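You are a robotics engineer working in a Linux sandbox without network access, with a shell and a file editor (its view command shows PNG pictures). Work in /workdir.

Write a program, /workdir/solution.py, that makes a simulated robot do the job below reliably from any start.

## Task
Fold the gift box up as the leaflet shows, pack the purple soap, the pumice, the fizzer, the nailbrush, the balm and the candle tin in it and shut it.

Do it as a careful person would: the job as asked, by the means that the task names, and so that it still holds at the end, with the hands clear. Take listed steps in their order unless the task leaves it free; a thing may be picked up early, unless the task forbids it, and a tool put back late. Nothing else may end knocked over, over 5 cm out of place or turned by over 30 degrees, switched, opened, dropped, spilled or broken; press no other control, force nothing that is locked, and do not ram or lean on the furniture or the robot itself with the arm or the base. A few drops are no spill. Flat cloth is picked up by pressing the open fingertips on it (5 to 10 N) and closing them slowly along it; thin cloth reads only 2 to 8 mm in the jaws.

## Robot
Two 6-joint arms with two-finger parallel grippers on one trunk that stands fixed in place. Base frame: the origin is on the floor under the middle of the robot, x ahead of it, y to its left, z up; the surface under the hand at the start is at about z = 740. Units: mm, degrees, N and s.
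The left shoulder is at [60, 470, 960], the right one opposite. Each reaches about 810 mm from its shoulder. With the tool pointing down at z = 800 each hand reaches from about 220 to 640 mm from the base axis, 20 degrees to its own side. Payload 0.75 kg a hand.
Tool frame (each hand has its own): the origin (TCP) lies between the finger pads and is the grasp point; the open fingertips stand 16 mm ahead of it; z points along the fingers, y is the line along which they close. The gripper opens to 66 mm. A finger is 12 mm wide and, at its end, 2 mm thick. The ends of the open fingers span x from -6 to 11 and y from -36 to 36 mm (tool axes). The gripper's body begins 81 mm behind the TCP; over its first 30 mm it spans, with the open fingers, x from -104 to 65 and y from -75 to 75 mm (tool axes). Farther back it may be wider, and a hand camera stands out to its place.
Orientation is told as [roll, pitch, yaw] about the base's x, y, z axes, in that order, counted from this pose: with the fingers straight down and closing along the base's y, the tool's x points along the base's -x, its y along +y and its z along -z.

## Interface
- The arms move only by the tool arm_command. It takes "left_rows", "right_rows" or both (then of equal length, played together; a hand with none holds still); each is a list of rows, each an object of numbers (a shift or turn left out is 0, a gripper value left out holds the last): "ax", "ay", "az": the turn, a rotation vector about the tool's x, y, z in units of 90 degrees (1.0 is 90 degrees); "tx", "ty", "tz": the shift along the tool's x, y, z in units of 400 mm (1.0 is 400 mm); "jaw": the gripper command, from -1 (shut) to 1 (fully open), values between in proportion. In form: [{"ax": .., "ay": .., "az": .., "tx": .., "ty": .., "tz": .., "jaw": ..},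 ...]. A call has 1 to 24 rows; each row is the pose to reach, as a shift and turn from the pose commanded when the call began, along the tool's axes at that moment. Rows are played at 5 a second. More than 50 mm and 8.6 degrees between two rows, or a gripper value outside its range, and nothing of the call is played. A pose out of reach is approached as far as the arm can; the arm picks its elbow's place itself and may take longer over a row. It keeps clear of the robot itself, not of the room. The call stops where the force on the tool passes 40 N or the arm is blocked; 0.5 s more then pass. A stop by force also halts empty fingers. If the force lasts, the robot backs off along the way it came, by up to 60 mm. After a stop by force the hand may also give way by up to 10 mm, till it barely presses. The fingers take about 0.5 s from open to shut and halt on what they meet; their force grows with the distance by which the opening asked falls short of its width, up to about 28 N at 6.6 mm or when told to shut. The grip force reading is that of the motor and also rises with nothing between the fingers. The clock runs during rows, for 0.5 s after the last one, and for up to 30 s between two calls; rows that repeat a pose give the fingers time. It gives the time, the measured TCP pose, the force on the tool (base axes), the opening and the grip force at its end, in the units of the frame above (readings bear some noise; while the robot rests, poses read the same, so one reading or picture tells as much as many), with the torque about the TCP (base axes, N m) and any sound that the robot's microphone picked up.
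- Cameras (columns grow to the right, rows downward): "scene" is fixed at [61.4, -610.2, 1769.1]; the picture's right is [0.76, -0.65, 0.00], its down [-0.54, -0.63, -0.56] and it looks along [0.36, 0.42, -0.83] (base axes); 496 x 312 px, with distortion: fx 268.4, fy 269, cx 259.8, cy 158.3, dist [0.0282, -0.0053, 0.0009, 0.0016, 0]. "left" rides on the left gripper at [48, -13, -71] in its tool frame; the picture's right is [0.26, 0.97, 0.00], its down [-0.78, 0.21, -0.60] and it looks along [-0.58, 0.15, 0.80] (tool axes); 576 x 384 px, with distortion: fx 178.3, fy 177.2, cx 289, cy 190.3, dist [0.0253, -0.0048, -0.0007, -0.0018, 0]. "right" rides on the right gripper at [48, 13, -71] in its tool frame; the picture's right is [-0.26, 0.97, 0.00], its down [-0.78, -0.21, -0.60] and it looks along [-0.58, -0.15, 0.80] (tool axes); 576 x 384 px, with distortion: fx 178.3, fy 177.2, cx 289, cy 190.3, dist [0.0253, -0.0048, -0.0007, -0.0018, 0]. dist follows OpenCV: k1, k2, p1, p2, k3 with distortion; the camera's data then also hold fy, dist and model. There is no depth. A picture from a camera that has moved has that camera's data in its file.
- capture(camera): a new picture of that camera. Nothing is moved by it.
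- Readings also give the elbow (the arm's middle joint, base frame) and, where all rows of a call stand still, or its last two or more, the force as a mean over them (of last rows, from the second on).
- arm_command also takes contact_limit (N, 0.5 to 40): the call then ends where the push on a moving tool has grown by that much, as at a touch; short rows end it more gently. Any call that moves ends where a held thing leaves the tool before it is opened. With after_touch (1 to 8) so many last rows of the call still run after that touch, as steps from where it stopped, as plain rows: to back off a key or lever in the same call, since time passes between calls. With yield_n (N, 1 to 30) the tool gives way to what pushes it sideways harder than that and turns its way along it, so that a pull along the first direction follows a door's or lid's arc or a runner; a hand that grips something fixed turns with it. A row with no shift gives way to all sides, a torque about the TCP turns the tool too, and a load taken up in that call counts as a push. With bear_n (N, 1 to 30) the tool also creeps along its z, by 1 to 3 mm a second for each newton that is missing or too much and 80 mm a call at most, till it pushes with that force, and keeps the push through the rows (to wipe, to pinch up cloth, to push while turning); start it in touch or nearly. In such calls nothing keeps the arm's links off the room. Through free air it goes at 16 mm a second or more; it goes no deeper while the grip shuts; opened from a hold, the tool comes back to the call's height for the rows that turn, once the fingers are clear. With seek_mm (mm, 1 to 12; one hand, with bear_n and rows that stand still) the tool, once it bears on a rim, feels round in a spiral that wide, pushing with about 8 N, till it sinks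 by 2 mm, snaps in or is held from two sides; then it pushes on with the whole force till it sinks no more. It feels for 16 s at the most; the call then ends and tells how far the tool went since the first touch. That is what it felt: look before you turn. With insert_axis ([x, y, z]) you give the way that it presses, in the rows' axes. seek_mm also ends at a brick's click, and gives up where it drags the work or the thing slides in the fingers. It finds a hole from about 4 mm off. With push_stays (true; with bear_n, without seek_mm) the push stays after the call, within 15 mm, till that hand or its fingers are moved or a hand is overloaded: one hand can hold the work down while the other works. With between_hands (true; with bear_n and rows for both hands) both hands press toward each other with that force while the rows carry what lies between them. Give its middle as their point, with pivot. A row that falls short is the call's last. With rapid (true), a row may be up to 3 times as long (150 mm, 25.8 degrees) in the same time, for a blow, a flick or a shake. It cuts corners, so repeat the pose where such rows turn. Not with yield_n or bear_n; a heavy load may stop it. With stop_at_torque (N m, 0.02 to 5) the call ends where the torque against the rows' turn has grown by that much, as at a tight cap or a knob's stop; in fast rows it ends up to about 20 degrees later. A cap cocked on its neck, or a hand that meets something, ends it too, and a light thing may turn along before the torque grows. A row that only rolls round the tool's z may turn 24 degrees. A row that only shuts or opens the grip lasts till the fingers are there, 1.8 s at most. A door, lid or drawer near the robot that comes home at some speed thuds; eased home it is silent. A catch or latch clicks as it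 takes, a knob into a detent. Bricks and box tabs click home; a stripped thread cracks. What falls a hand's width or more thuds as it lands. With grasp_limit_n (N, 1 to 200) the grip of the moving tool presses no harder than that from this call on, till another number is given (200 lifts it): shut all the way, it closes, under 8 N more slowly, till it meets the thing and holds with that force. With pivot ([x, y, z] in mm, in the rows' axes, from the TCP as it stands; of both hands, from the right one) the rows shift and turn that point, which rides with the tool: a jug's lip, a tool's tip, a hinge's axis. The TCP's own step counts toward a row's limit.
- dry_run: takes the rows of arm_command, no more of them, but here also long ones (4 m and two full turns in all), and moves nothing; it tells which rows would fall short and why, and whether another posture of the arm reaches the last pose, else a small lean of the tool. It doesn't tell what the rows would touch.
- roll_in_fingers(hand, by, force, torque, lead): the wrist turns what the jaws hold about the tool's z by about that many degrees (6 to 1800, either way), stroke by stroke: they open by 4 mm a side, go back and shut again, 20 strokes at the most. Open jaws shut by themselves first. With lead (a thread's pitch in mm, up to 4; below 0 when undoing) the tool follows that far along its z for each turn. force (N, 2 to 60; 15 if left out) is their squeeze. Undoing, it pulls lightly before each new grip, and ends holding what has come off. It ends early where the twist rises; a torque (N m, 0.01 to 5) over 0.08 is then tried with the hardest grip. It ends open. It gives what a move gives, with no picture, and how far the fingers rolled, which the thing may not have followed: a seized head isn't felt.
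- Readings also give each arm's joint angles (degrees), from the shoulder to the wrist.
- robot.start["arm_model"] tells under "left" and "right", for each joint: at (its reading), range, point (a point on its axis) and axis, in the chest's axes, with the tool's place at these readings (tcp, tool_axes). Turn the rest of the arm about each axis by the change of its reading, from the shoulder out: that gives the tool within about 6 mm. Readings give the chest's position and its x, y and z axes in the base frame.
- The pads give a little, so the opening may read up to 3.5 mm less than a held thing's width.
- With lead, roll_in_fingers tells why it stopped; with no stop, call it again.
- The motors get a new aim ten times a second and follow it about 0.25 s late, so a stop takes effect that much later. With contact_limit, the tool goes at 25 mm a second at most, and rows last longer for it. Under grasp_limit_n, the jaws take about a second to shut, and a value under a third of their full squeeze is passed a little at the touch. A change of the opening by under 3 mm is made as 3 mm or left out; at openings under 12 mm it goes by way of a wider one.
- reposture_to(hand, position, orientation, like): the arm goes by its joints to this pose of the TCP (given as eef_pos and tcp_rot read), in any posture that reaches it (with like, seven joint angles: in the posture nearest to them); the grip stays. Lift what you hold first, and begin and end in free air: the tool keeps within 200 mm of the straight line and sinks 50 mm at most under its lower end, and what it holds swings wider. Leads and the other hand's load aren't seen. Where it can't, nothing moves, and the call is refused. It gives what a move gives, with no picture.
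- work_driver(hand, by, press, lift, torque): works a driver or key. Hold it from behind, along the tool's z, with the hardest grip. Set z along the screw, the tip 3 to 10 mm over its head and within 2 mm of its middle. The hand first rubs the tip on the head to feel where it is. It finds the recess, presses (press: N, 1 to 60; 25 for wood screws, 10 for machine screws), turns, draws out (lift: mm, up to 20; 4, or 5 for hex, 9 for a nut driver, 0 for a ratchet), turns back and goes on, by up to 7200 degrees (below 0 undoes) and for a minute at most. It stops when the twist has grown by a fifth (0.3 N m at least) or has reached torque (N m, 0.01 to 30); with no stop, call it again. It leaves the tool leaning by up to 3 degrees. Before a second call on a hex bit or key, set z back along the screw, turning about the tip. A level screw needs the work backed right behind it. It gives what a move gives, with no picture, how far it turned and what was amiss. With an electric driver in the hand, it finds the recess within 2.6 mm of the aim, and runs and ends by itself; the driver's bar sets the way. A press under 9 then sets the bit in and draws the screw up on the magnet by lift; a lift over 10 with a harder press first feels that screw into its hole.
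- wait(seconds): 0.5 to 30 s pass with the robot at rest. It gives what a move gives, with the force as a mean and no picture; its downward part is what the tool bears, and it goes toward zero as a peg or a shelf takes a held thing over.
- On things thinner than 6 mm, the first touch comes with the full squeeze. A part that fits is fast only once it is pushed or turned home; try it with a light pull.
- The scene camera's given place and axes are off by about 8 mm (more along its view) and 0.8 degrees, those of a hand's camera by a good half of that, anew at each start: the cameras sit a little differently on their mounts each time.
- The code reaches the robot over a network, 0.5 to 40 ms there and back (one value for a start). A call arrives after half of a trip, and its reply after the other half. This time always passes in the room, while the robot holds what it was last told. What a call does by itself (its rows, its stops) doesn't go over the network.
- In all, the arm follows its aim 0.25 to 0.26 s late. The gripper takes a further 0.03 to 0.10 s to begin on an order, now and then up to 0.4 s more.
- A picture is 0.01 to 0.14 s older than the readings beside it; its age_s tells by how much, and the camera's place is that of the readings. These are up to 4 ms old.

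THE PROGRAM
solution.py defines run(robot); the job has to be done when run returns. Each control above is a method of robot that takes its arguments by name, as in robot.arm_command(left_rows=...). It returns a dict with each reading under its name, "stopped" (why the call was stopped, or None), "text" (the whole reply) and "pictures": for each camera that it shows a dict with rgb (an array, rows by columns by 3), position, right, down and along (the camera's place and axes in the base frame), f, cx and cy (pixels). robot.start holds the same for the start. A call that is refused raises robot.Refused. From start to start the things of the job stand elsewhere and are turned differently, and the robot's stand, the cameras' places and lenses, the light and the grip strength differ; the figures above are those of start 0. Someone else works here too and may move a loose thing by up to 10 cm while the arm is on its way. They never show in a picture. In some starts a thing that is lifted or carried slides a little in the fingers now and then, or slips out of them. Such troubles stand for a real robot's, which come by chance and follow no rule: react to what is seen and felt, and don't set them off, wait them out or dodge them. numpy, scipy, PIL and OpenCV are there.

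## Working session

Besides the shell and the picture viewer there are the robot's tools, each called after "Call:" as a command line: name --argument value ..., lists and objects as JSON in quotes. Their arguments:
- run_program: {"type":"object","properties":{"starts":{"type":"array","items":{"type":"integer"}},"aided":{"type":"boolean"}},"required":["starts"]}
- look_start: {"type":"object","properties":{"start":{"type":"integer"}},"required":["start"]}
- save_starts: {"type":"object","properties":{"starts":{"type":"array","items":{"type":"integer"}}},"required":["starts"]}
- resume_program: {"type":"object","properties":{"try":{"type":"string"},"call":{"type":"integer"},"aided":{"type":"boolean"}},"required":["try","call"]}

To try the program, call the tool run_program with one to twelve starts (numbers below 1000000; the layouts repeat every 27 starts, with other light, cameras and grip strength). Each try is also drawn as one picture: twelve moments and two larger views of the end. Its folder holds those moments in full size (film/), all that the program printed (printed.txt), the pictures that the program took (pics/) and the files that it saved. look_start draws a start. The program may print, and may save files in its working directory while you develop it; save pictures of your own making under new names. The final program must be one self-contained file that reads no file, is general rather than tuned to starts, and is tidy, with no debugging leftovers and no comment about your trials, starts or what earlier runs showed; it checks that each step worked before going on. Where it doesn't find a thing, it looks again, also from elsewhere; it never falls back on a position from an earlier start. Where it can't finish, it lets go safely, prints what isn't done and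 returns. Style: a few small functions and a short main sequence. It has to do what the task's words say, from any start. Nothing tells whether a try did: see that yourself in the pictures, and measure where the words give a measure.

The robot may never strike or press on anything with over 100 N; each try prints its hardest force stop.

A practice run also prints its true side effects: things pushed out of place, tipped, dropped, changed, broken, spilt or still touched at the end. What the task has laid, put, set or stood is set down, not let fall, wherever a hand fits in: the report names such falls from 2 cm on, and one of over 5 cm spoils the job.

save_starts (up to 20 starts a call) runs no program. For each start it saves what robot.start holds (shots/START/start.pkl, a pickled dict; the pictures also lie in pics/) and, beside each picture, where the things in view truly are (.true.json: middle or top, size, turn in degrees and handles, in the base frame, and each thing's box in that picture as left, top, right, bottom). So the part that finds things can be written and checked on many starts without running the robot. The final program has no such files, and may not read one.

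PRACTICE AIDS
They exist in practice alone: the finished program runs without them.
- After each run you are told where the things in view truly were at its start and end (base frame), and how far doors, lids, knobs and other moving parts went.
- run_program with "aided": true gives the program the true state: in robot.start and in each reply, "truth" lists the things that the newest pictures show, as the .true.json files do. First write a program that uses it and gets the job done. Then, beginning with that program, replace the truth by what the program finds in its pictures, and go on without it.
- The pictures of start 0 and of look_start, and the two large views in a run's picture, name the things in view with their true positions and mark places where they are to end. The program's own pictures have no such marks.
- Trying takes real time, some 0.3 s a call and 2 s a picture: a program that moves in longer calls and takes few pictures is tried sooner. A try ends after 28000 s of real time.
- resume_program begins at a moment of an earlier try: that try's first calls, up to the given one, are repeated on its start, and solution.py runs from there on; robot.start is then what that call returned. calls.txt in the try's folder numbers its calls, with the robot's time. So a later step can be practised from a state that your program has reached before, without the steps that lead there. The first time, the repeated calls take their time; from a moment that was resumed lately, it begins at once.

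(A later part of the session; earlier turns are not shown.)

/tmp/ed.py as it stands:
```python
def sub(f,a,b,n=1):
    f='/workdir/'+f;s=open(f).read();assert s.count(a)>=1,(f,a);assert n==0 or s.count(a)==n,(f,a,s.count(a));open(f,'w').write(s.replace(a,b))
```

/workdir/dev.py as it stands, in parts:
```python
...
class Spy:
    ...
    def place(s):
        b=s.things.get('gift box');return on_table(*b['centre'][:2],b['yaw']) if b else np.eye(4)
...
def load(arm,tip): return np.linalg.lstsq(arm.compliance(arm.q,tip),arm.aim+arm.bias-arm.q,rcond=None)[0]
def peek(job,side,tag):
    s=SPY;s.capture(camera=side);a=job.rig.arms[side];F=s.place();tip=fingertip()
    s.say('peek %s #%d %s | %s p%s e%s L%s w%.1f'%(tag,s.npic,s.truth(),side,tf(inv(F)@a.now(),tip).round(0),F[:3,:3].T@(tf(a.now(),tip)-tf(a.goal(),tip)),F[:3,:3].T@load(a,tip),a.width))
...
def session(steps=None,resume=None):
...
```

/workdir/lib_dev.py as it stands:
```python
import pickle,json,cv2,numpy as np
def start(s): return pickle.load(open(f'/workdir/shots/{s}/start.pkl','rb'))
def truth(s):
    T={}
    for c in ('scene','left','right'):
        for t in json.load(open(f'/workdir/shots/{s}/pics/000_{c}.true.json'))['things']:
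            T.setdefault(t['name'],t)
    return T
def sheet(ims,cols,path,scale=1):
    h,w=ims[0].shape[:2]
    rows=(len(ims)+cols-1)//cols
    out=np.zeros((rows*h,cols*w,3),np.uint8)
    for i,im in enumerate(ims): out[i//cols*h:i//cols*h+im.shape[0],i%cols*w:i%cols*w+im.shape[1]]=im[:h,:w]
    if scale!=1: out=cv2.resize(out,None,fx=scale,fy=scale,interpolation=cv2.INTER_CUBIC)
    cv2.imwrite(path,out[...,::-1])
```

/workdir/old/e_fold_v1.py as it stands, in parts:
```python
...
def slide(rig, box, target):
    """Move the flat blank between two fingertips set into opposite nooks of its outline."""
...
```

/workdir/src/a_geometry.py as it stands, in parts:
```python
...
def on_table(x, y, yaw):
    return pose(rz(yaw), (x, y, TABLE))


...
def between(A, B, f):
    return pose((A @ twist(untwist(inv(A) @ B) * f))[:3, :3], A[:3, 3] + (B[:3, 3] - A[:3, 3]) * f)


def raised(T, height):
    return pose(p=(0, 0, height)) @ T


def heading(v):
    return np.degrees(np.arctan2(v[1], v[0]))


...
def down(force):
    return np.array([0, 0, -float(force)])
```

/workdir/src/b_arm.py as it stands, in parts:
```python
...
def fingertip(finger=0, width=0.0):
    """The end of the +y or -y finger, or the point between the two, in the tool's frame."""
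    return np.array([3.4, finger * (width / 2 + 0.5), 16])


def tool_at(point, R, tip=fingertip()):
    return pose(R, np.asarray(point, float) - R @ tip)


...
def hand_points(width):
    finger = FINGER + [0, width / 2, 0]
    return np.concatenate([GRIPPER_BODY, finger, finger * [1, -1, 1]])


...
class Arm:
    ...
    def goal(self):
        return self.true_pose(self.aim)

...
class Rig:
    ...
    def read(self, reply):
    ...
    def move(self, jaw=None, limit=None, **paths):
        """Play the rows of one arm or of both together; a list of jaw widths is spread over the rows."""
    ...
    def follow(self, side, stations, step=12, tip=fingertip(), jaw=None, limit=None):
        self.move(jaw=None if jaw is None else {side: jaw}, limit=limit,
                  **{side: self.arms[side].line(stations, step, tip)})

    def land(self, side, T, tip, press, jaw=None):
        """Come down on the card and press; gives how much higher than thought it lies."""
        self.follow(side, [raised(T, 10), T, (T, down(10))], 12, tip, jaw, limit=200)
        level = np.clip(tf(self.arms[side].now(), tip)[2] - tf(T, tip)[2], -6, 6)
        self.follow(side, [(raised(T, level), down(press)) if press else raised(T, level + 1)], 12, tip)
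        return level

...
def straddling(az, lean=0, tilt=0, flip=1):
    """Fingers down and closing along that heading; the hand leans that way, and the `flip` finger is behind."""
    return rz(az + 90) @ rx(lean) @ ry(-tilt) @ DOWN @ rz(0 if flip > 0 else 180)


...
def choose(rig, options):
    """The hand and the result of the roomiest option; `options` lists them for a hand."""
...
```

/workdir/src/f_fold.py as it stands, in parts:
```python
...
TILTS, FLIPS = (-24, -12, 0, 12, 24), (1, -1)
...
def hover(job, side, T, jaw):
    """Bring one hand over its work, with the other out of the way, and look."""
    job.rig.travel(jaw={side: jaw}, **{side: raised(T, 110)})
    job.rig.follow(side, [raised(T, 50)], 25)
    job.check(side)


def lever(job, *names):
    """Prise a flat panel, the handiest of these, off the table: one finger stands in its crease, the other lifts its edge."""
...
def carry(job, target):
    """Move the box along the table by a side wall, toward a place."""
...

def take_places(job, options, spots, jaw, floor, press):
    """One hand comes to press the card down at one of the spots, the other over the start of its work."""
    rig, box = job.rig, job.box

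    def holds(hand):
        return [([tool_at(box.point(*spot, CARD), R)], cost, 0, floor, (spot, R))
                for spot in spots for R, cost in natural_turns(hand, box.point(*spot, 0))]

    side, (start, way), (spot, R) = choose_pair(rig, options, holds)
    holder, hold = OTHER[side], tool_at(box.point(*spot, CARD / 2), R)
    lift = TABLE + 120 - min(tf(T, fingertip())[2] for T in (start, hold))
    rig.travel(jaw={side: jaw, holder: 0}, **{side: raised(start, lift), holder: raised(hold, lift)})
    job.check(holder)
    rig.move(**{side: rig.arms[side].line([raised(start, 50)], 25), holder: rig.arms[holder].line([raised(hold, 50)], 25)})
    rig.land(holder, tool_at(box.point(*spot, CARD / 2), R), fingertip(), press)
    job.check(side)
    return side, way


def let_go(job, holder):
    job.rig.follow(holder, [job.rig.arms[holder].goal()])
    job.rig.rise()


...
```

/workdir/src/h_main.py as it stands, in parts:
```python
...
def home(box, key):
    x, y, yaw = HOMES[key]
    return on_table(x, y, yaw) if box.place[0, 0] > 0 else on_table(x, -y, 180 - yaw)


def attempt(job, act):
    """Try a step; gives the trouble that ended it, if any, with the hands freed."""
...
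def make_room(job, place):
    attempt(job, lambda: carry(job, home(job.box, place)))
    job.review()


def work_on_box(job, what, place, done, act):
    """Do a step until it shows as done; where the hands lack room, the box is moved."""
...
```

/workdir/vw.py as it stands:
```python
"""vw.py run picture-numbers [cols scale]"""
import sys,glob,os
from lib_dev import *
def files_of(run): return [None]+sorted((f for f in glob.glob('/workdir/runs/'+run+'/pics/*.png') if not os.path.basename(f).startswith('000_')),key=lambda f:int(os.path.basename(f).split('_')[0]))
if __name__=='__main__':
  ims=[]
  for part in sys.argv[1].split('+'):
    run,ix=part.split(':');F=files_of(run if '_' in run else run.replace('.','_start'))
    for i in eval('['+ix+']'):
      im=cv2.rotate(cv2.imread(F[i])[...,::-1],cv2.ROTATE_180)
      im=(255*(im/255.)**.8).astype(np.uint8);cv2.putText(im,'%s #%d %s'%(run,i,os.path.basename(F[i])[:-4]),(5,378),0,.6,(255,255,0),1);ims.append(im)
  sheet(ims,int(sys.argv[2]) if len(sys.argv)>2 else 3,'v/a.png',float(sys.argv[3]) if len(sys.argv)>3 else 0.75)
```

```bash
cd /workdir; grep -n -A40 "== roll" runs/074_start78/log.txt | cut -c1-240 | head -60; ls runs/074_start78 runs/074_start78/film
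```

```text
141: 366  621 == roll the front wall | box (362,-21,180) inner=17 s+=88 be+=89 fe+=89 s-=86 be-=90 fe-=89
142- 366  621 no room the two hands find no room
143- 370  624 fit review #73 l ok (41, 2) err(1,-2,-1)
144- 370  624 score ((26,left),(26,right))
145- 375  635 fit check #75 l ok (45, 0) err(2,-2,-1) s+=86~1.3/86
146- 378  640 stand side+ left (0,0,1,22) level 0.0 w 1.8
147- 383  647 fit review #76 l ok (21, 0) err(-0,-3,-1) s+=90~6.7/89
148- 388  657 fit review #77 l ok (98, 4) err(0,-4,-1) s+=90~0.8/89
149: 388  657 == roll the front wall | box (397,42,179) inner=19 s+=90 be+=89 fe+=89 s-=87 be-=91 fe-=88
150- 388  657 left gap 4 room 30 10
151- 388  657 roll left (-28,0,1,16) (1,38,20,1)
152- 388  657 left gap 14 room 28 11
153- 392  668 fit check #78 r ok (97, 2) err(-0,-1,-0) front=-0~1.7/-0 rim=-0~0.1/0 inner=19~2.1/19
154- 396  672 fit check #79 l ok (27, 0) err(-0,-4,-0) front=0~1.4/0 rim=-0~0.1/0 inner=18~1.8/19 be+=89~3.7/79
155- 400  682 stand inner left (-28,0,1,16) level 0.3 w 1.8
156- 405  695 peek lifted #80 (394,44,180) tilt2 front=54 rim=3 inner=59 fe-=89 s+=89 be+=79 back=2 be-=89 | left p[ -30. -108.   81.] e[ 0.2 -3.4 -3.2] L[-1.4  2.1  1.6] w1.8
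157- 408  699 peek let go #81 (393,44,-180) front=26 inner=59 fe-=89 s+=89 be+=79 be-=89 | left p[ -31. -138.   65.] e[0.9 1.1 0.4] L[-0.6  0.  -0.6] w65.9
158- 411  706 peek scooped #82 (393,44,-180) front=90 inner=59 fe-=90 fe+=90 be+=79 be-=89 | left p[-28. -72.  76.] e[3.  3.9 0.5] L[1.  1.7 0.7] w66.0
159- 414  710 peek tuck 164 #83 (393,44,-180) front=82 rim=4 inner=79 fe-=89 fe+=89 be+=79 be-=89 | left p[-27. -81.  51.] e[ 3.9  1.3 -2.5] L[-0.2  1.1 -1.5] w45.2
160- 416  712 peek tuck 190 #84 (393,44,-180) front=85 rim=7 inner=100 fe-=89 fe+=89 be+=79 be-=89 | left p[-27. -77.  43.] e[ 4.   3.3 -1.1] L[ 0.9 -0.6 -1.7] w35.9
161- 418  713 peek tuck 217 #85 (393,44,-180) front=90 rim=9 inner=116 fe-=90 fe+=90 be+=79 be-=89 | left p[-28. -76.  37.] e[3.5 5.2 2. ] L[-0.6  2.  -4.8] w28.5
162- 420  715 peek tuck 243 #86 (393,44,-180) front=90 rim=12 inner=132 fe-=90 fe+=90 be+=79 be-=89 | left p[-29. -79.  33.] e[2.8 4.2 5.1] L[-3.4  6.4 -9.8] w21.1
163- 422  716 peek tuck 270 #87 (393,43,-180) front=90 rim=37 inner=127 fe-=90 fe+=90 be+=79 be-=89 | left p[-29. -83.  29.] e[2.  3.9 7.8] L[ -6.   10.4 -13.3] w14.6
164- 424  718 peek squeezed #88 (394,43,180) front=91 rim=53 inner=124 fe-=90 fe+=90 be+=79 be-=89 | left p[-29. -85.  28.] e[1.3 1.7 6.8] L[ -6.2  11.1 -13.1] w9.1
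165- 430  732 fit lock_front #89 r ok (58, 3) err(0,-1,-1) front=90~1.4/90 rim=60~0.4/60 inner=120~1.8/120 be+=89~3.7/79
166- 432  733 fit lock_front #90 r ok (47, 7) err(0,0,-1) front=90~1.4/90 rim=60~0.6/60 inner=120~1.9/120
167- 434  736 peek on rim #91 (394,43,180) front=90 rim=60 inner=119 fe-=90 s-=88 fe+=90 s+=90 be-=89 | right p[ 65. -86.  58.] e[ 2.5 -0.2  2.4] L[ -3.4  -6.9 -25.7] w0.0
168- 435  737 ! heard: click, click
169- 439  741 peek eased #92 (395,44,-180) front=90 rim=88 inner=92 fe-=90 s-=89 fe+=90 s+=89 be-=89 | right p[ 66. -85.  56.] e[ 2.6  0.4 -0.3] L[ -3.   -5.9 -24.2] w0.0
170- 444  747 fit review #93 l ok (19, 4) err(1,1,-0) be+=89~4.2/79
171- 444  747 == fold up the flap | box (395,44,-179) front=93 rim=88 inner=91 s+=90 be+=89 fe+=90 s-=87 be-=90 fe-=87
172- 444  747 score ((30,right))
173- 449  757 fit check #95 r ok (56, 1) err(1,-1,-1) flap=-1~1.6/0 be+=89~4.2/79
174- 456  771 lever flap right (0,0,1) level 0.8 lean 48 w 39.4 drift -6.2 trim 0.0
175- 457  773 slip left
176- 457  773 slip right
177- 462  781 fit review #96 r ok (59, 4) err(1,-0,0) be+=89~4.7/79
178- 462  781 == fold up the flap | box (396,46,-180) front=93 rim=88 inner=91 flap=20 s+=90 be+=89 fe+=90 s-=87 be-=90 fe-=87
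179- 462  781 score ((30,right))
180- 467  785 fit check #97 r BAD (33, 20) err(1,-0,0) flap=20~2.6/23 be+=89~4.7/79
181- 471  794 stand flap right (0,0,1,15) level 1.1 w 1.8
182- 477  807 fit review #98 r ok (30, 4) err(1,-1,-1) flap=77~9.4/79 be+=89~5.1/79
183- 480  814 fit review #99 l ok (63, 3) err(2,-1,-1) flap=77~9.4/79? be+=89~5.1/79
184- 481  814 fit review #100 r ok (72, 32) err(1,-1,-1) flap=79~1.5/79? be+=89~5.1/79
185- 481  814 == fold up the wing+ | box (395,43,-180) front=91 rim=88 inner=91 flap=79 s+=90 be+=89 fe+=90 s-=88 be-=88 fe-=87
186- 481  814 score ((30,right))
187- 484  818 fit check #101 r ok (69, 29) err(-1,0,-1) w+=0~2.0/1 be+=89~5.1/79
188- 491  832 lever wing+ right (0,0,1) level 1.4 lean 48 w 39.8 drift -6.0 trim 0.0
189- 492  834 slip left
runs/074_start78:
calls.txt
film
film.png
log.pkl
log.txt
pics
printed.txt
solution.py
states.pkl

runs/074_start78/film:
00_0s.png
01_49s.png
02_93s.png
03_150s.png
04_236s.png
05_329s.png
06_508s.png
07_663s.png
08_818s.png
09_1006s.png
10_1180s.png
11_1398s.png
```

```bash
cd /workdir; grep -n -A60 "== shut" runs/074_start78/log.txt | cut -c1-240 | head -30; cat runs/074_start78/printed.txt | tail -5; python3 - <<'E'
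import pickle
L=pickle.load(open('/workdir/runs/074_start78/log.pkl','rb'))
for i,s in L['shots'].items():
    if 'rim' in s['fresh'] or 'inner' in s['fresh']:
        print(i,s['call'],{k:s['ang'][k] for k in('front','rim','inner') if k in s['fresh']},end='; ')
E
```

```text
305: 799 1342 == shut the lid | box (401,-12,-175) front=87 rim=92 inner=91 back=27 flap=67 s+=90 w+=91 be+=87 fe+=90 s-=88 w-=88 be-=89 fe-=79
306- 799 1342 right gap 16 room 30 30
307- 803 1352 fit check #155 l ok (30, 9) err(-0,-4,-0) rim=92~6.5/79 inner=91~7.2/100 back=27~1.1/25? lid=1~1.7/2 fe-=79~1.6/90
308- 807 1362 peek 140 #156 (402,-8,-175) front=91 rim=79 inner=100 fe-=91 fe+=91 flap=66 w-=88 lid=46 | left p[  2. -81.  56.] e[ 2.  -1.   0.6] L[ -5.2   8.3 -17.5] w0.0
309- 810 1366 peek 161 #157 (402,-9,-175) front=90 rim=79 inner=100 fe-=90 fe+=90 flap=66 w-=88 lid=67 | left p[   1. -106.   80.] e[ 1.  -1.1 -0.4] L[-0.1  0.3 -1. ] w0.0
310- 812 1368 peek flap in #158 (405,-9,-176) front=90 rim=79 inner=100 fe-=90 fe+=90 flap=94 w-=88 lid=67 | left p[  1. -75.  71.] e[ -3.4 -11.3 -11. ] L[-1.2  5.7  3.9] w0.0
311- 814 1370 peek 173 #159 (406,-9,-175) front=90 rim=79 inner=100 fe-=90 fe+=90 flap=120 w-=88 lid=82 | left p[  2. -67.  63.] e[-2.1 -4.  -2. ] L[-0.8  2.9 -0.5] w0.0
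312- 814 1370 lid short by 3.5
313- 819 1376 peek pressed #160 (405,-10,-175) front=90 rim=79 inner=100 fe-=90 fe+=90 flap=86 lid=94 w+=91 | left p[   3. -124.   75.] e[ 0.8 -0.4  0.2] L[-2.   2.9 -2. ] w0.0
314- 819 1376 lid short by -8.7
315- 824 1381 fit review #161 l ok (23, 6) err(-4,-2,-1) rim=92~6.8/79 inner=91~7.4/100 back=85~5.2/25? lid=90~9.1/94 flap=67~3.3/86 fe-=79~2.6/90
316- 824 1381 fit review #162 r ok (49, 7) err(-2,-1,-1) rim=93~6.8/79 inner=91~7.4/100 back=86~1.6/25? lid=92~9.0/94 flap=67~3.3/86 fe-=79~2.3/90
317- 828 1392 fit review #163 l ok (56, 6) err(-1,-2,-1) rim=93~6.8/79 inner=91~7.4/100 back=89~1.4/88 lid=92~2.3/94? flap=67~3.3/86 fe-=79~2.1/90
318- 829 1392 fit review #164 r ok (37, 2) err(-1,-2,-1) rim=93~6.8/79 inner=91~7.4/100 back=90~1.3/88 lid=90~2.3/94? flap=67~3.3/86 fe-=79~2.0/90
319- 832 1396 fit review #165 l BAD (0, 1) err(-1,-2,-1) rim=93~6.8/79 inner=91~7.4/100 back=90~1.3/88 lid=90~2.3/94? flap=67~3.3/86
320- 833 1396 fit review #166 r BAD (0, 1) err(-1,-2,-1) rim=93~6.8/79 inner=91~7.4/100 back=90~1.3/88 lid=90~2.3/94? flap=67~3.3/86
DONE t=1398 cpu=41
1 5 {'front': -0.0, 'rim': -0.0, 'inner': 0.0}; 2 6 {'front': -0.0, 'rim': -0.0, 'inner': 0.0}; 3 9 {'front': -0.0, 'rim': -0.0, 'inner': 0.0}; 4 10 {'front': -0.0, 'rim': -0.0, 'inner': 0.0}; 5 13 {'front': -0.0, 'rim': -0.0, 'inner': 0.0}; 6 14 {'front': -0.0, 'rim': -0.0, 'inner': 0.0}; 7 17 {'front': -0.0, 'rim': -0.0, 'inner': 0.0}; 8 18 {'front': -0.0, 'rim': -0.0, 'inner': 0.0}; 9 21 {'front': -0.0, 'rim': -0.0, 'inner': 0.0}; 10 22 {'front': -0.0, 'rim': -0.0, 'inner': 0.0}; 11 25 {'front': -0.0, 'rim': -0.0, 'inner': 0.0}; 12 26 {'front': -0.0, 'rim': -0.0, 'inner': 0.0}; 13 29 {'front': -0.0, 'rim': -0.0}; 14 30 {'front': -0.0, 'rim': -0.0}; 15 33 {'front': -0.0, 'rim':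 -0.0, 'inner': 0.0}; 16 34 {'front': -0.0, 'rim': -0.0, 'inner': 0.0}; 17 37 {'front': -0.0, 'rim': -0.0}; 18 38 {'front': -0.0, 'rim': -0.0}; 19 41 {'front': -0.0, 'rim': -0.0}; 20 42 {'front': -0.0, 'rim': -0.0}; 21 45 {'front': -0.0, 'rim': -0.0, 'inner': 0.0}; 22 46 {'front': -0.0, 'rim': -0.0, 'inner': 0.0}; 23 50 {'front': -0.0, 'rim': -0.0, 'inner': 0.0}; 24 51 {'front': -0.0, 'rim': -0.0, 'inner': 0.0}; 26 72 {'front': -0.0, 'rim': -0.0, 'inner': 0.0}; 27 90 {'inner': 0.0}; 28 108 {'inner': 0.0}; 29 127 {'front': -0.0, 'rim': -0.0, 'inner': 0.0}; 30 136 {'front': 0.1, 'rim': -0.0, 'inner': -0.0}; 31 149 {'front': 0.4, 'rim': -0.1, 'inner': -0.0}; 32 154 {'front': 0.4, 'rim': -0.1, 'inner': -0.0}; 33 163 {'front': 0.2, 'rim': -0.1, 'inner': -0.0}; 34 166 {'front': 0.2, 'rim': -0.1}; 35 170 {'front': 0.2, 'rim': -0.1, 'inner': -0.0}; 36 177 {'front': 0.2, 'rim': -0.1, 'inner': -0.0}; 37 183 {'front': 0.2, 'rim': -0.1}; 38 187 {'front': 0.2, 'rim': -0.1, 'inner': -0.0}; 39 200 {'front': 0.4, 'rim': -0.1, 'inner': -0.0}; 40 205 {'front': 0.4, 'rim': -0.1, 'inner': -0.0}; 41 215 {'front': 0.1, 'rim': -0.1, 'inner': -0.0}; 42 219 {'front': 0.1, 'rim': -0.1}; 43 226 {'front': 0.2, 'rim': -0.1, 'inner': -0.0}; 44 229 {'front': 0.2, 'rim': -0.1}; 45 232 {'front': 0.2, 'rim': -0.1, 'inner': -0.0}; 46 241 {'front': 0.1, 'rim': -0.1, 'inner': -0.0}; 47 244 {'front': 0.1, 'rim': -0.1}; 48 252 {'front': 0.1, 'rim': -0.1, 'inner': -0.0}; 49 257 {'front': 0.1, 'rim': -0.1}; 50 260 {'front': 0.1, 'rim': -0.1, 'inner': -0.0}; 51 273 {'front': -0.0, 'rim': 0.3, 'inner': 19.5}; 52 277 {'front': -0.0, 'rim': 0.3, 'inner': 19.5}; 53 281 {'front': 0.0, 'rim': 0.3, 'inner': 19.5}; 54 291 {'front': 0.0, 'rim': 0.3, 'inner': 19.5}; 55 292 {'front': 0.0, 'rim': 0.3, 'inner': 19.5}; 56 295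 {'front': 0.0, 'rim': 0.3, 'inner': 19.5}; 57 296 {'front': 0.0, 'rim': 0.3, 'inner': 19.5}; 58 300 {'front': 0.0, 'rim': 0.3, 'inner': 19.5}; 59 308 {'front': 0.0, 'rim': 0.3, 'inner': 19.5}; 60 313 {'front': 0.0, 'rim': 0.3, 'inner': 19.5}; 61 315 {'front': 0.0, 'rim': 0.3, 'inner': 19.5}; 62 319 {'front': -0.0, 'rim': 0.4, 'inner': 19.5}; 63 329 {'front': -0.0, 'rim': 0.4, 'inner': 19.5}; 64 330 {'front': -0.0, 'rim': 0.4, 'inner': 19.5}; 65 332 {'inner': 19.5}; 66 336 {'front': -0.0, 'rim': 0.4, 'inner': 19.5}; 67 346 {'front': 0.0, 'rim': 0.4}; 68 347 {'front': 0.0, 'rim': 0.4}; 69 351 {'inner': 19.4}; 70 355 {'front': 0.0, 'rim': 0.4, 'inner': 19.4}; 73 369 {'front': 0.0, 'rim': 0.4, 'inner': 19.4}; 74 370 {'front': 0.0, 'rim': 0.4, 'inner': 19.4}; 77 388 {'front': -0.0, 'rim': 0.4}; 78 392 {'front': -0.0, 'rim': 0.4, 'inner': 19.4}; 79 396 {'front': 0.0, 'rim': 0.4, 'inner': 19.4}; 80 405 {'front': 53.7, 'rim': 2.6, 'inner': 59.2}; 81 408 {'front': 26.2, 'rim': 1.4, 'inner': 58.8}; 82 411 {'front': 90.5, 'rim': 1.3, 'inner': 58.8}; 83 414 {'front': 81.9, 'rim': 3.8, 'inner': 79.0}; 84 416 {'front': 84.6, 'rim': 6.8, 'inner': 99.8}; 85 418 {'front': 90.5, 'rim': 8.7, 'inner': 116.5}; 86 420 {'front': 90.5, 'rim': 12.1, 'inner': 131.7}; 87 422 {'front': 90.5, 'rim': 36.8, 'inner': 127.1}; 88 424 {'front': 90.6, 'rim': 52.8, 'inner': 124.1}; 89 430 {'front': 90.5, 'rim': 59.5, 'inner': 120.0}; 90 432 {'front': 90.5, 'rim': 59.5, 'inner': 119.9}; 91 434 {'front': 90.5, 'rim': 60.3, 'inner': 119.2}; 92 439 {'front': 90.4, 'rim': 88.0, 'inner': 92.5}; 93 443 {'front': 89.4, 'rim': 86.7, 'inner': 92.5}; 94 444 {'front': 89.4, 'rim': 86.7, 'inner': 92.5}; 99 480 {'front': 89.4, 'rim': 86.6, 'inner': 92.6}; 100 481 {'front': 89.4, 'rim': 86.6, 'inner': 92.6}; 108 542 {'front':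 89.4, 'rim': 86.5, 'inner': 92.7}; 109 543 {'front': 89.4, 'rim': 86.5, 'inner': 92.7}; 111 552 {'front': 89.4, 'rim': 86.5, 'inner': 92.7}; 115 577 {'front': 89.4, 'rim': 86.4, 'inner': 92.8}; 116 581 {'front': 89.4, 'rim': 86.4, 'inner': 92.8}; 117 588 {'front': 89.5, 'rim': 79.6, 'inner': 99.5}; 118 597 {'front': 89.5, 'rim': 79.5, 'inner': 99.5}; 119 598 {'front': 89.5, 'rim': 79.5, 'inner': 99.5}; 120 603 {'rim': 79.5}; 121 604 {'rim': 79.5}; 122 607 {'front': 89.5, 'rim': 79.5, 'inner': 99.5}; 123 608 {'front': 89.5, 'rim': 79.5, 'inner': 99.5}; 124 611 {'front': 89.5, 'rim': 79.5, 'inner': 99.5}; 125 612 {'front': 89.5, 'rim': 79.5, 'inner': 99.5}; 126 615 {'rim': 79.5, 'inner': 99.5}; 127 616 {'rim': 79.5, 'inner': 99.5}; 128 619 {'rim': 79.5, 'inner': 99.5}; 129 620 {'rim': 79.5, 'inner': 99.5}; 130 624 {'front': 89.6, 'rim': 79.5, 'inner': 99.5}; 131 625 {'front': 89.6, 'rim': 79.5, 'inner': 99.5}; 132 628 {'front': 89.6, 'rim': 79.5, 'inner': 99.5}; 133 638 {'front': 89.6, 'rim': 79.5, 'inner': 99.5}; 134 647 {'front': 89.6, 'rim': 79.5, 'inner': 99.5}; 135 651 {'front': 89.6, 'rim': 79.5, 'inner': 99.5}; 136 663 {'front': 89.6, 'rim': 79.5, 'inner': 99.5}; 137 667 {'front': 89.6, 'rim': 79.5, 'inner': 99.5}; 138 677 {'front': 89.6, 'rim': 79.5, 'inner': 99.5}; 139 685 {'front': 89.6, 'rim': 79.5, 'inner': 99.5}; 140 690 {'front': 89.6, 'rim': 79.5, 'inner': 99.5}; 141 700 {'front': 89.6, 'rim': 79.5, 'inner': 99.5}; 142 708 {'front': 89.6, 'rim': 79.5, 'inner': 99.5}; 143 716 {'front': 89.6, 'rim': 79.5, 'inner': 99.5}; 144 724 {'front': 89.5, 'rim': 79.5, 'inner': 99.6}; 145 728 {'front': 89.5, 'rim': 79.5}; 146 730 {'front': 89.5, 'rim': 79.5, 'inner': 99.6}; 147 740 {'front': 89.5, 'rim': 79.5, 'inner': 99.6}; 148 749 {'front': 89.5, 'rim': 79.5, 'inner':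 99.6}; 149 753 {'front': 89.5, 'rim': 79.5}; 150 763 {'rim': 79.5, 'inner': 99.6}; 151 772 {'rim': 79.5, 'inner': 99.6}; 152 777 {'front': 89.5, 'rim': 79.5, 'inner': 99.6}; 153 788 {'rim': 79.5, 'inner': 99.6}; 154 797 {'front': 89.5, 'rim': 79.4, 'inner': 99.6}; 155 803 {'front': 89.5, 'rim': 79.4, 'inner': 99.6}; 156 807 {'front': 90.6, 'rim': 79.4, 'inner': 99.6}; 157 810 {'front': 89.5, 'rim': 79.4, 'inner': 99.6}; 158 812 {'front': 89.5, 'rim': 79.4, 'inner': 99.6}; 159 814 {'front': 89.5, 'rim': 79.4, 'inner': 99.6}; 160 819 {'front': 89.5, 'rim': 79.4, 'inner': 99.6}; 161 823 {'front': 89.5, 'rim': 79.4, 'inner': 99.6}; 162 824 {'front': 89.5, 'rim': 79.4, 'inner': 99.6}; 163 828 {'front': 89.5, 'rim': 79.4, 'inner': 99.6}; 164 829 {'front': 89.5, 'rim': 79.4, 'inner': 99.6}; 165 832 {'front': 89.5, 'rim': 79.4, 'inner': 99.6}; 166 833 {'front': 89.5, 'rim': 79.4, 'inner': 99.6}; 
```

View /workdir/runs/074_start78/film.png

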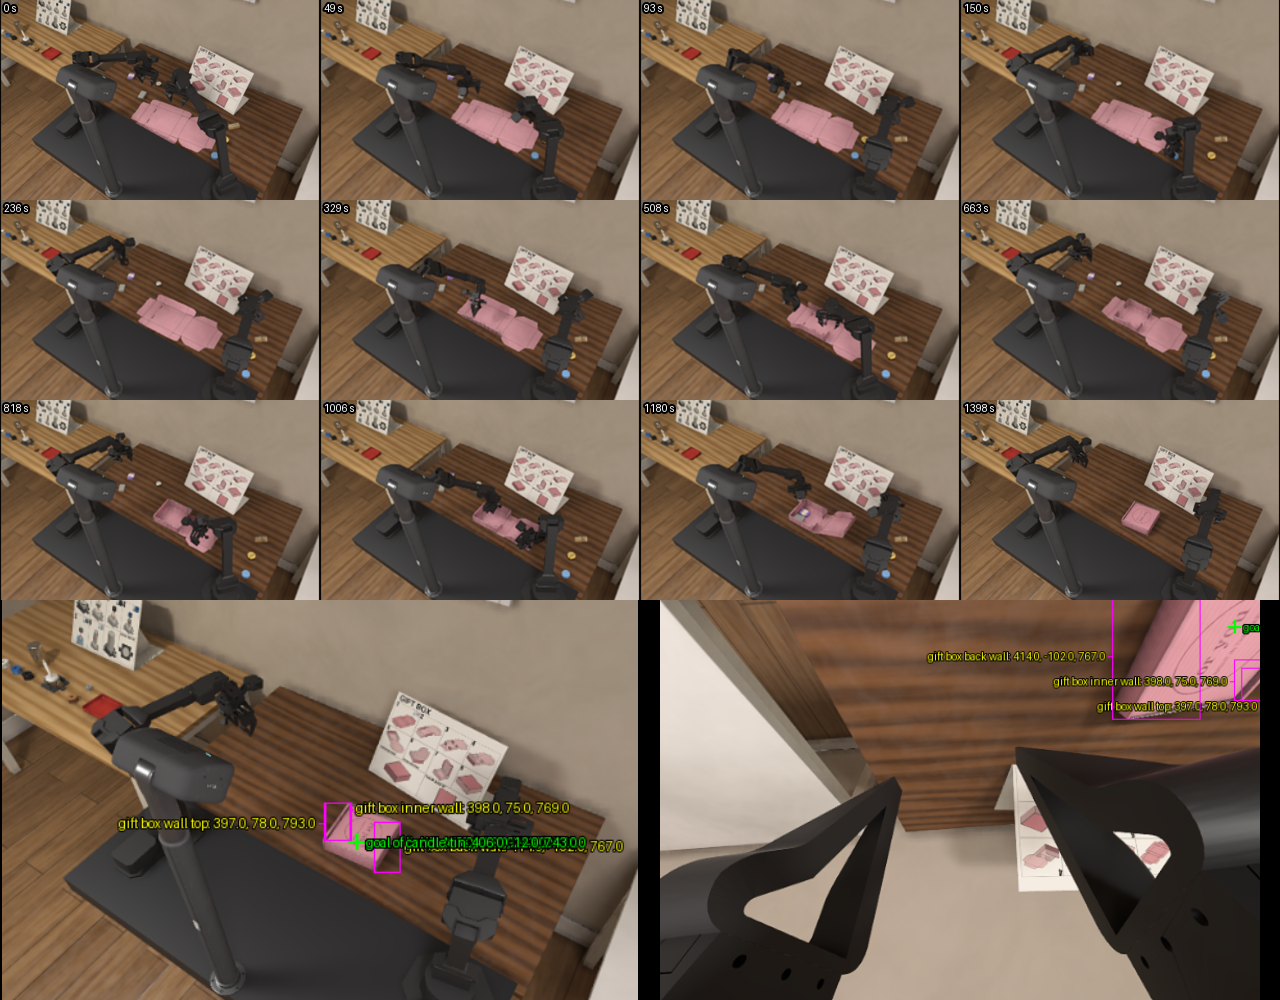

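```bash
cd /workdir; awk '$1>=560 && $1<=600' runs/074_start78/log.txt | cut -c1-200; python3 - <<'E'
import pickle,glob
for d in sorted(glob.glob('/workdir/runs/07[34]_*')):
    try: L=pickle.load(open(d+'/log.pkl','rb'))
    except Exception as e: continue
    out=[];last=None
    for i,s in L['shots'].items():
        if 'rim' in s['fresh'] and s['ang']['rim']>70:
            if last is None or abs(s['ang']['rim']-last)>1.5: out.append('%d:%.0f'%(s['call'],s['ang']['rim']))
            last=s['ang']['rim']
    print(d[-12:],out)
E
```

```text
 565  965 fit review #113 r ok (57, 4) err(-0,-1,-0) be+=86~5.6/79 w-=79~1.1/79
 565  965 == fold up the wing- | box (390,46,179) front=90 rim=89 inner=91 flap=78 s+=91 w+=91 be+=86 fe+=89 s-=88 w-=79 be-=87 fe-=87
 565  965 score ((30,right))
 570  982 ironed wing- right (0,0,1) [-39.1  -1.2  16. ]
 573  987 fit review #114 r ok (24, 0) err(2,-1,-0) be+=86~6.0/79 w-=87~1.3/88
 573  987 == raise the back wall | box (393,46,179) front=90 rim=89 inner=91 flap=78 s+=91 w+=91 be+=86 fe+=89 s-=88 w-=87 be-=87 fe-=87
 573  987 right gap 29 room 30 23
 577  999 fit check #115 l ok (34, 0) err(1,-0,-0) back=0~2.0/-0?
 581 1003 fit check #116 r ok (62, 3) err(-0,-2,-0) back=0~0.5/-0?
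 588 1019 fit raise_back #117 r ok (54, 11) err(0,-1,0) rim=89~6.2/80 inner=91~6.4/100 back=16~0.9/-0?
 588 1019 score ((23,right))
 598 1042 fit review #118 l ok (33, 0) err(0,-1,-0) rim=89~6.5/80 inner=91~6.7/100 back=16~9.0/-0?
 598 1042 fit review #119 r BAD (22, 17) err(0,-1,-0) rim=89~6.5/80 inner=91~6.7/100 back=16~9.0/-0?
/073_start54 []
/073_start55 ['403:91']
/073_start56 ['373:85']
/073_start63 ['393:88', '530:83']
/073_start67 ['420:90']
/073_start71 []
/073_start72 ['404:90']
/073_start75 ['420:75', '425:85']
/073_start76 []
/073_start80 ['377:88']
074_start103 ['439:85']
074_start130 ['441:86']
/074_start57 ['456:90']
/074_start58 ['429:88']
/074_start60 ['419:86']
/074_start61 ['388:90']
/074_start62 ['414:91']
/074_start64 ['425:90']
/074_start65 ['393:90']
/074_start68 ['434:88']
/074_start78 ['439:88', '588:80']
/074_start98 []
```

```bash
cd /workdir; cat see.py | head -40; cat > /tmp/t20.py <<'E'
import sys;sys.path.insert(0,'/workdir')
exec(open('/workdir/dev.py').read())
import glob
for d in sorted(glob.glob('/workdir/runs/07[34]_*')):
    try: L=pickle.load(open(d+'/log.pkl','rb'));S=pickle.load(open(d+'/states.pkl','rb'))
    except Exception: continue
    for k,m in S['marks'].items():
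        if m[0].startswith('raise the back'):
            tr={n:(A,r) for n,_,A,r in L['trace']}
            n=k+11
            if n not in tr: continue
            A,r=tr[n];b=m[3]['gift box'];F=on_table(*b['centre'][:2],b['yaw'])
            for side in SIGN:
                a=Arm(side);a.aim,a.bias,a.offset,a.flex=A[side].reshape(4,6)
                T=inv(F)@a.goal()
                if T[2,3]<30:
                    P=tf(T,hand_points(0));P=P[P[:,2]<62]
                    print(d[-12:],side,T[:3,3],'z',T[:3,2].round(2).tolist(),'y',T[:3,1].round(2).tolist(),'extent',P.min(0),P.max(0))
E
python3 /tmp/t20.py
```

```text
"""offline perception harness"""
exec(open('/workdir/dev.py').read())
from lib_dev import sheet,start
from vw import files_of
class Rep:
    def __init__(s): s.start=start(0)
    def capture(s,camera): return dict(pictures={camera:s.shot})
class Run:
    def __init__(s,run):
        s.run=run.replace('.','_start');s.L=pickle.load(open('/workdir/runs/%s/log.pkl'%s.run,'rb'));s.S=pickle.load(open('/workdir/runs/%s/states.pkl'%s.run,'rb'));s.F=files_of(s.run);s.r=Rep();s.job=Job(s.r)
    def at(s,i,state=None):
        e=s.L['shots'][i];restore(s.job,e['state'],s.S['table']);s.r.shot=dict(e['shot'],rgb=cv2.imread(s.F[i])[...,::-1].copy());p=Picture(s.job.rig,e['cam'])
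        if state: restore(s.job,state)
        s.job.belief.apply(s.job.belief.x) if False else None
        return p
def draw(p,box=None,text='',pts=()):
    im=p.shot['rgb'].copy();im[p.clear<.5]=im[p.clear<.5]//2+np.uint8([0,30,0])
    if box:
        E=p.box_edges(box)
        for q in p.project(E[0]) if len(E[0]) else []: cv2.circle(im,tuple(np.int32(q+.5)),1,(0,255,255),-1)
    for P in pts: cv2.polylines(im,[np.int32(p.project(P))],True,(255,255,0),1)
    im=cv2.rotate(im,cv2.ROTATE_180);cv2.putText(im,text,(5,375),0,.6,(255,255,0),1);return im
/073_start55 right [ 29.4 -17.9  18.9] z [0.0, 0.0, -1.0] y [0.85, 0.53, 0.0] extent [ -6.1 -53.1   2.9] [64.3 18.3 57. ]
/073_start56 right [34.1 -7.4 18. ] z [0.0, 0.0, -1.0] y [-0.05, 1.0, 0.0] extent [  5.9 -33.6   2. ] [61.2 18.8 56.1]
/073_start56 right [29.7 -7.3 18.1] z [0.0, -0.0, -1.0] y [0.05, -1.0, 0.0] extent [  2.5 -33.5   2.1] [57.8 19.  56.1]
/073_start63 left [-28.6  -5.3  18.5] z [-0.0, -0.0, -1.0] y [1.0, -0.06, -0.0] extent [-55.  -32.6   2.5] [-2.1 23.1 56.5]
/073_start63 left [-30.4  -8.1  18.6] z [-0.0, 0.0, -1.0] y [1.0, -0.05, -0.0] extent [-56.6 -35.3   2.6] [-4.1 20.1 56.7]
/073_start67 right [ 31.1 -16.1  18.2] z [0.0, 0.0, -1.0] y [0.83, 0.55, 0.0] extent [ -4.7 -51.6   2.2] [66.3 20.2 56.2]
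/073_start72 right [ 25.5 -14.4  18.1] z [0.0, -0.0, -1.0] y [0.86, 0.5, 0.0] extent [ -9.7 -49.5   2.1] [60.2 21.5 56.2]
/073_start75 right [ 26.  -10.6  17.2] z [0.0, -0.0, -1.0] y [0.84, 0.54, 0.0] extent [ -9.6 -45.9   1.2] [61.  25.6 55.2]
/073_start80 left [-34.7  -9.   18.3] z [0.0, 0.0, -1.0] y [1.0, -0.1, 0.0] extent [-62.2 -37.4   2.3] [-7.2 20.3 56.3]
/073_start80 left [-35.  -10.2  18.1] z [-0.0, 0.0, -1.0] y [1.0, -0.1, -0.0] extent [-62.4 -38.5   2.1] [-7.5 19.1 56.2]
074_start103 right [ 35.3 -12.4  17.8] z [0.0, 0.0, -1.0] y [0.84, 0.54, 0.0] extent [ -0.4 -47.8   1.8] [70.3 23.8 55.8]
074_start130 right [ 36.2 -14.9  18.1] z [-0.08, 0.19, -0.98] y [0.8, 0.6, 0.05] extent [  3.1 -59.5   1.9] [74.6  8.1 61.6]
/074_start57 right [ 29.7 -15.   17.5] z [-0.08, 0.19, -0.98] y [0.99, 0.16, -0.05] extent [  4.4 -53.4   1.4] [62.2  7.8 61.6]
/074_start58 right [ 30.9 -13.9  18.7] z [-0.08, 0.19, -0.98] y [0.99, 0.15, -0.05] extent [  7.4 -50.2   2.6] [63.2  8.8 61.8]
/074_start60 right [33.7 -9.1 17.9] z [0.0, 0.0, -1.0] y [-0.04, 1.0, 0.0] extent [  5.6 -35.3   1.9] [60.7 16.9 55.9]
/074_start60 right [32.6 -7.6 17.9] z [0.0, 0.0, -1.0] y [-0.54, 0.84, 0.0] extent [ -3.6 -43.1   1.9] [68.  27.5 55.9]
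/074_start61 right [22.  -8.3 18. ] z [0.0, 0.0, -1.0] y [-0.02, 1.0, 0.0] extent [ -5.5 -33.9   2. ] [48.4 17.1 56.1]
/074_start62 right [ 30.  -14.7  16.3] z [0.0, 0.0, -1.0] y [0.85, 0.52, 0.0] extent [ -5.4 -49.9   0.3] [64.9 21.4 54.3]
/074_start64 right [29.3 -8.4 17.7] z [0.0, 0.0, -1.0] y [-0.03, 1.0, 0.0] extent [  1.5 -34.3   1.7] [56.1 17.3 55.7]
/074_start65 right [36.8 -5.4 17.6] z [0.0, 0.0, -1.0] y [-0.07, 1.0, 0.0] extent [  8.  -32.3   1.6] [64.5 21.4 55.7]
/074_start68 right [ 36.8 -14.9  17.7] z [-0.0, -0.0, -1.0] y [1.0, 0.04, -0.0] extent [ 10.8 -41.8   1.7] [62.8 13.1 55.7]
/074_start78 left [-30.9 -12.9  18.3] z [0.0, -0.0, -1.0] y [1.0, -0.05, 0.0] extent [-57.1 -40.1   2.3] [-4.6 15.3 56.3]
```

```bash
cd /workdir; cat /tmp/ed.py; cat fake.py | head -80; cat solution.py; cp -r src old/src_074
```

```text
def sub(f,a,b,n=1):
    f='/workdir/'+f;s=open(f).read();assert s.count(a)>=1,(f,a);assert n==0 or s.count(a)==n,(f,a,s.count(a));open(f,'w').write(s.replace(a,b))
"""offline run of the plan on a robot that goes where it is told; perception is stubbed"""
import os,sys;os.makedirs('/tmp/fk',exist_ok=True);os.chdir('/tmp/fk');sys.path.insert(0,'/workdir')
from lib_dev import start,truth
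exec(open('/workdir/dev.py').read())
class Fake:
    class Refused(Exception): pass
    def __init__(s,n):
        s.start=dict(start(n));s.truth=truth(n);s.T={k:pose(Rotation.from_euler('xyz',s.start[k+'_tcp_rot'],degrees=True).as_matrix()@DOWN,s.start[k+'_eef_pos']) for k in SIGN};s.w={k:66 for k in SIGN};s.t=0;s.n=0;s.warned=set()
    def rep(s):
        r=dict(clock=s.t,stopped=None,text='',pictures=s.start['pictures'])
        for k,T in s.T.items():
            a=SPY.job.rig.arms[k];T=fk(k,a.aim)
            r.update({k+'_eef_pos':T[:3,3],k+'_tcp_rot':Rotation.from_matrix(T[:3,:3]@DOWN).as_euler('xyz',degrees=True),k+'_joint angles':np.insert(ik(k,T),2,0),k+'_width':s.w[k]+25*(a.jaw>5)*('roll' not in SPY.last),k+'_finger_force':10,k+'_ft_force':ZERO})
        return r
    def warn(s,what,*a):
        f=sys._getframe(2);st=[]
        while f: st.append(f.f_code.co_name if f.f_code.co_name in("call","move","follow","arm_command") else "%s:%d"%(f.f_code.co_name,f.f_lineno));f=f.f_back
        st=[x for x in st if x not in('call','move','follow','arm_command')][:2];key=(what,SPY.last,st[0])
        if key not in s.warned: s.warned.add(key);SPY.say('WARN %s %s %s %s'%(what,SPY.last,st,a))
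    def arm_command(s,**kw):
        s.n+=1;T0=dict(s.T);n=max(len(kw.get(k+'_rows',[])) for k in SIGN);s.t+=n*.2+.5;job=SPY.job
        tree=cKDTree(np.concatenate([tf(job.box.panel(k),OUTLINE[1][OUTLINE[0]==i]) for i,k in enumerate(NAMES)]))
        for i in range(n):
            for k in SIGN:
                if k+'_rows' not in kw: continue
                r=kw[k+'_rows'][i];T=T0[k]@twist(np.array([r[a] for a in('tx','ty','tz','ax','ay','az')])*np.repeat([400,90],3));d=untwist(inv(s.T[k])@T)
                if np.linalg.norm(d[:3])>50 or np.linalg.norm(d[3:])>8.6 or abs(r['jaw'])>1: s.warn('LONG ROW',k,d)
                s.T[k]=T;s.w[k]=(r['jaw']+1)*33
                P=tf(T,hand_points(s.w[k]))
                if np.maximum(P[:,0]-178,P[:,2]-835).min()<0: s.warn('ROBOT',k)
                if job.rig.gap(P).min()<5: s.warn('LEAFLET',k)
                g=tree.query(P[:len(GRIPPER_BODY)],distance_upper_bound=12)[0].min()
                a=job.rig.arms[k]
                if 'pack' in SPY.last and len(a.load) and tf(T,fingertip())[2]>800:
                    g2=tree.query(np.r_[P,tf(T,a.load)],distance_upper_bound=20)[0].min()
                    if g2<11: s.warn('LANE',k,round(g2))
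                if g<8 and any(w in SPY.last for w in('pack','put')): s.warn('BOX',k,round(g))
            g=cKDTree(tf(s.T['left'],hand_points(s.w['left']))).query(tf(s.T['right'],hand_points(s.w['right'])),distance_upper_bound=20)[0].min()
            if g<18: s.warn('GAP',round(g))
        return s.rep()
    def reposture_to(s,hand,position,orientation,like): s.n+=1;s.t+=1;s.T[hand]=pose(Rotation.from_euler('xyz',orientation,degrees=True).as_matrix()@DOWN,position);return s.rep()
    def wait(s,seconds): s.t+=seconds;s.n+=1;return s.rep()
rng=np.random.default_rng(int(os.environ.get('SEED',0)))
def survey(job):
    T=SPY._r.truth
    for p in job.pictures(WIDE_VIEWS[2:0:-1]+WIDE_VIEWS[1:]+WIDE_VIEWS[:1]+LOW_VIEWS): pass
    b=T['gift box'];job.box.place=on_table(*b['centre'][:2],b['yaw'])
    for i,n in enumerate(ITEMS):
        t=T.get(n,dict(centre=[300,500*(1 if i<3 else -1)],yaw=0));job.items[n]=on_table(*t['centre'][:2],0 if is_round(n) else t['yaw'])
    t=job.rig.table=Table.__new__(Table);G=grid(t.CORNER,(850,620),8);t.bare=np.ones(G.shape[:2],np.float32)
    x0=max(600,max(c[:,0].max() for c in job.box.corners())+20);L=(G[...,0]>x0)&(abs(G[...,1])<300)
    for p in job.items.values():
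        if p[0,3]>x0-60: L&=G[...,1]*np.sign(p[1,3])<abs(p[1,3])-70
    t.gaps=np.minimum(cv2.distanceTransform(np.uint8(~L),cv2.DIST_L2,5)*8,120)
def review(job):
    job.rig.rise();box=job.box
    if sys._getframe(1).f_locals.get('trouble'): job.expect([]);return
    g=dict(job.guesses[-1] if len(job.guesses)<3 or job.guesses[-1].get(job.creases[0])!=112 else job.guesses[-2]);box.angle.update(g)
    if box.angle['back']==40: box.angle['back']=32
    if True: d=rng.normal(size=3)*[7,7,2.5];box.place=on_table(*box.place[:2,3]+d[:2],box.yaw()+d[2])
    job.rig.ceiling=max(110,max(c[:,2].max() for c in box.corners())-TABLE+40);job.expect([])
def fit(B,p,guesses=({},),fingers=False):
    if len(guesses)==3: B.box.angle['back']=17
Job.survey=survey;Job.review=review;Job.check=lambda *a:None;Job.spot=lambda *a:True;Belief.fit=fit
Picture=lambda *a:None;peek=lambda *a:None;must_hold=must_pinch=lambda *a:True
def seek(job,name): raise RuntimeError('seek '+name)
Job.seek=seek
_lock=lock_front
def lock_front(job,*a): job.rig.clicks=2;_lock(job,*a)
for n in map(int,sys.argv[1:]):
    os.makedirs('/tmp/fk/%d'%n,exist_ok=True);os.chdir('/tmp/fk/%d'%n);print(n,end=' ');session()(Fake(n));L=open('log.txt').read().split('\n')
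    print('   carries:',[L[i-1].split('|')[0][13:].strip() for i,l in enumerate(L) if 'no room' in l],'parked',sum('== put' in l for l in L))
    for l in L:
        if 'WARN' in l or 'TROUBLE' in l: print('  ',l[:170])
exec(open('/workdir/dev.py').read())
run=session()
```

```bash
cd /workdir; python3 - <<'E'
exec(open('/tmp/ed.py').read())
sub('src/f_fold.py','''def take_places(job''','''def slide(job, target):
    """Press the open fingertips on the middle of the flat blank and draw it along the table, toward a place."""
    rig, box = job.rig, job.box

    def stances(turn, tilt, share):
        places = [between(box.place, target, f) for f in np.linspace(0, share, 5)]
        return [tool_at(tf(place, (0, 55, CARD)), straddling(heading(place[:3, 0]) + turn, 0, tilt)) for place in places]

    side, (path, share) = choose(rig, lambda side: [
        (stances(*way), 0.4 * abs(way[1]) + 90 * (1 - way[2]), OPEN, 40, (stances(*way), way[2]))
        for way in itertools.product(range(0, 360, 30), TILTS, (1, 0.5))])
    hover(job, side, path[0], OPEN)
    level = rig.land(side, path[0], fingertip(), 12)
    peek(job, side, "pressed")
    rig.follow(side, [(raised(T, level), down(12)) for T in path], 8)
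    peek(job, side, "slid")
    box.place = between(box.place, target, share)
    let_go(job, side)


def take_places(job''')
sub('src/h_main.py','''    attempt(job, lambda: carry(job, home(job.box, place)))
''','''    move = carry if max(job.box.angle["side+"], job.box.angle["side-"]) > 9 else slide
    attempt(job, lambda: move(job, home(job.box, place)))
''')
E
cat > solution.py <<'E'
exec(open('/workdir/dev.py').read())
def some(job):
    box=job.box
    work_on_box(job, "prise up a side", "sides", lambda: max(box.angle["side+"], box.angle["side-"]) > 9, lambda: lever(job, "side+", "side-"))
run=session([some],('074_start98',142))
E
python3 fake.py 17
```

```text
17 DONE t=1164 cpu=21
   carries: ['fold in the back ear+', 'roll the front wall', 'pack nailbrush'] parked 5
    576 1148 WARN GAP shut the lid ['shut_lid:445', '<lambda>:120'] (16,)
    577 1151 WARN GAP shut the lid ['shut_lid:448', '<lambda>:120'] (12,)
```

Call:
resume_program --try "074_start98" --call 142 --aided true

```text
start 98: the program ran to its end; ended at 256 s after 37 calls; force stops 0; side effects: none; picture: runs/075_start98/film.png
truly, at the start (base frame, mm): gift box middle [491.0, 58.0, 741.0], turned 156.0 degrees; purple soap middle [338.0, 230.0, 750.0], turned -40.0 degrees; gift box inside top [490.0, 56.0, 743.0], turned 156.0 degrees; pumice middle [411.0, 473.0, 750.0], turned 34.0 degrees; fizzer middle [450.0, -383.0, 749.0], turned -104.0 degrees; nailbrush middle [687.0, -382.0, 751.0], turned -55.0 degrees; balm middle [408.0, 327.0, 749.0], turned 108.0 degrees; candle tin middle [556.0, -338.0, 749.0], turned 151.0 degrees; gift box right side middle [388.0, 104.0, 741.0], turned to 0.0 degrees (shut 90.0, open 0.0); gift box right lid wing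 middle [302.0, -112.0, 741.0], turned to 0.0 degrees (shut 90.0, open 0.0); gift box lid middle [396.0, -151.0, 741.0], turned to 0.0 degrees (shut 90.0, open 0.0); gift box right front ear middle [437.0, 211.0, 741.0], turned to -0.0 degrees (shut 90.0, open 0.0); gift box right back ear middle [340.0, -2.0, 741.0], turned to 0.0 degrees (shut 90.0, open 0.0); gift box lid flap middle [352.0, -249.0, 741.0], turned to 0.0 degrees (shut 90.0, open 0.0); gift box back wall middle [442.0, -49.0, 741.0], turned to -0.0 degrees (shut 90.0, open 0.0); gift box left lid wing middle [487.0, -196.0, 741.0], turned to 0.0 degrees (shut 90.0, open 0.0)
truly, at the end (base frame, mm): gift box middle [433.0, 72.0, 741.0], turned 163.0 degrees; purple soap middle [272.0, 489.0, 750.0], turned 2.0 degrees; gift box inside top [432.0, 70.0, 743.0], turned 163.0 degrees; pumice middle [411.0, 473.0, 750.0], turned 34.0 degrees; fizzer middle [334.0, -494.0, 749.0], turned -121.0 degrees; nailbrush middle [616.0, -493.0, 751.0], turned -66.0 degrees; balm middle [535.0, 510.0, 749.0], turned 135.0 degrees; candle tin middle [476.0, -515.0, 749.0], turned 130.0 degrees; gift box right side middle [327.0, 104.0, 751.0], turned to 21.7 degrees (shut 90.0, open 0.0); gift box right front ear middle [361.0, 216.0, 751.0], turned to 0.0 degrees (shut 90.0, open 0.0); gift box front wall middle [467.0, 184.0, 742.0], turned to 0.3 degrees (shut 90.0, open 0.0); gift box right back ear middle [294.0, -8.0, 751.0], turned to 0.1 degrees (shut 90.0, open 0.0); gift box wall top middle [475.0, 212.0, 742.0], turned to 0.0 degrees (shut 90.0, open 0.0); gift box inner wall middle [483.0, 239.0, 742.0], turned to 0.0 degrees (shut 90.0, open 0.0); gift box back wall middle [399.0, -40.0, 741.0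], turned to 0.0 degrees (shut 90.0, open 0.0); gift box left side middle [540.0, 40.0, 742.0], turned to 0.1 degrees (shut 90.0, open 0.0)
truly, parts that move: gift box right side turns from 90 (shut) to 0 (open) degrees: 0 at the start, 0 to 51.3 on the way, 21.7 at the end; gift box right lid wing turns from 90 (shut) to 0 (open) degrees: 0 at the start, 0 to 0.2 on the way, 0.2 at the end; gift box lid turns from 90 (shut) to 0 (open) degrees: 0 at the start, 0 to 0 on the way, 0 at the end; gift box right front ear turns from 90 (shut) to 0 (open) degrees: -0 at the start, -0 to -0 on the way, 0 at the end; gift box right back ear turns from 90 (shut) to 0 (open) degrees: 0 at the start, 0 to 0.1 on the way, 0.1 at the end; gift box lid flap turns from 90 (shut) to 0 (open) degrees: 0 at the start, 0 to 0 on the way, 0 at the end; gift box back wall turns from 90 (shut) to 0 (open) degrees: -0 at the start, -0 to 0.1 on the way, 0 at the end; gift box left lid wing turns from 90 (shut) to 0 (open) degrees: 0 at the start, 0 to 0.2 on the way, 0.2 at the end
DONE t=256 cpu=1
```

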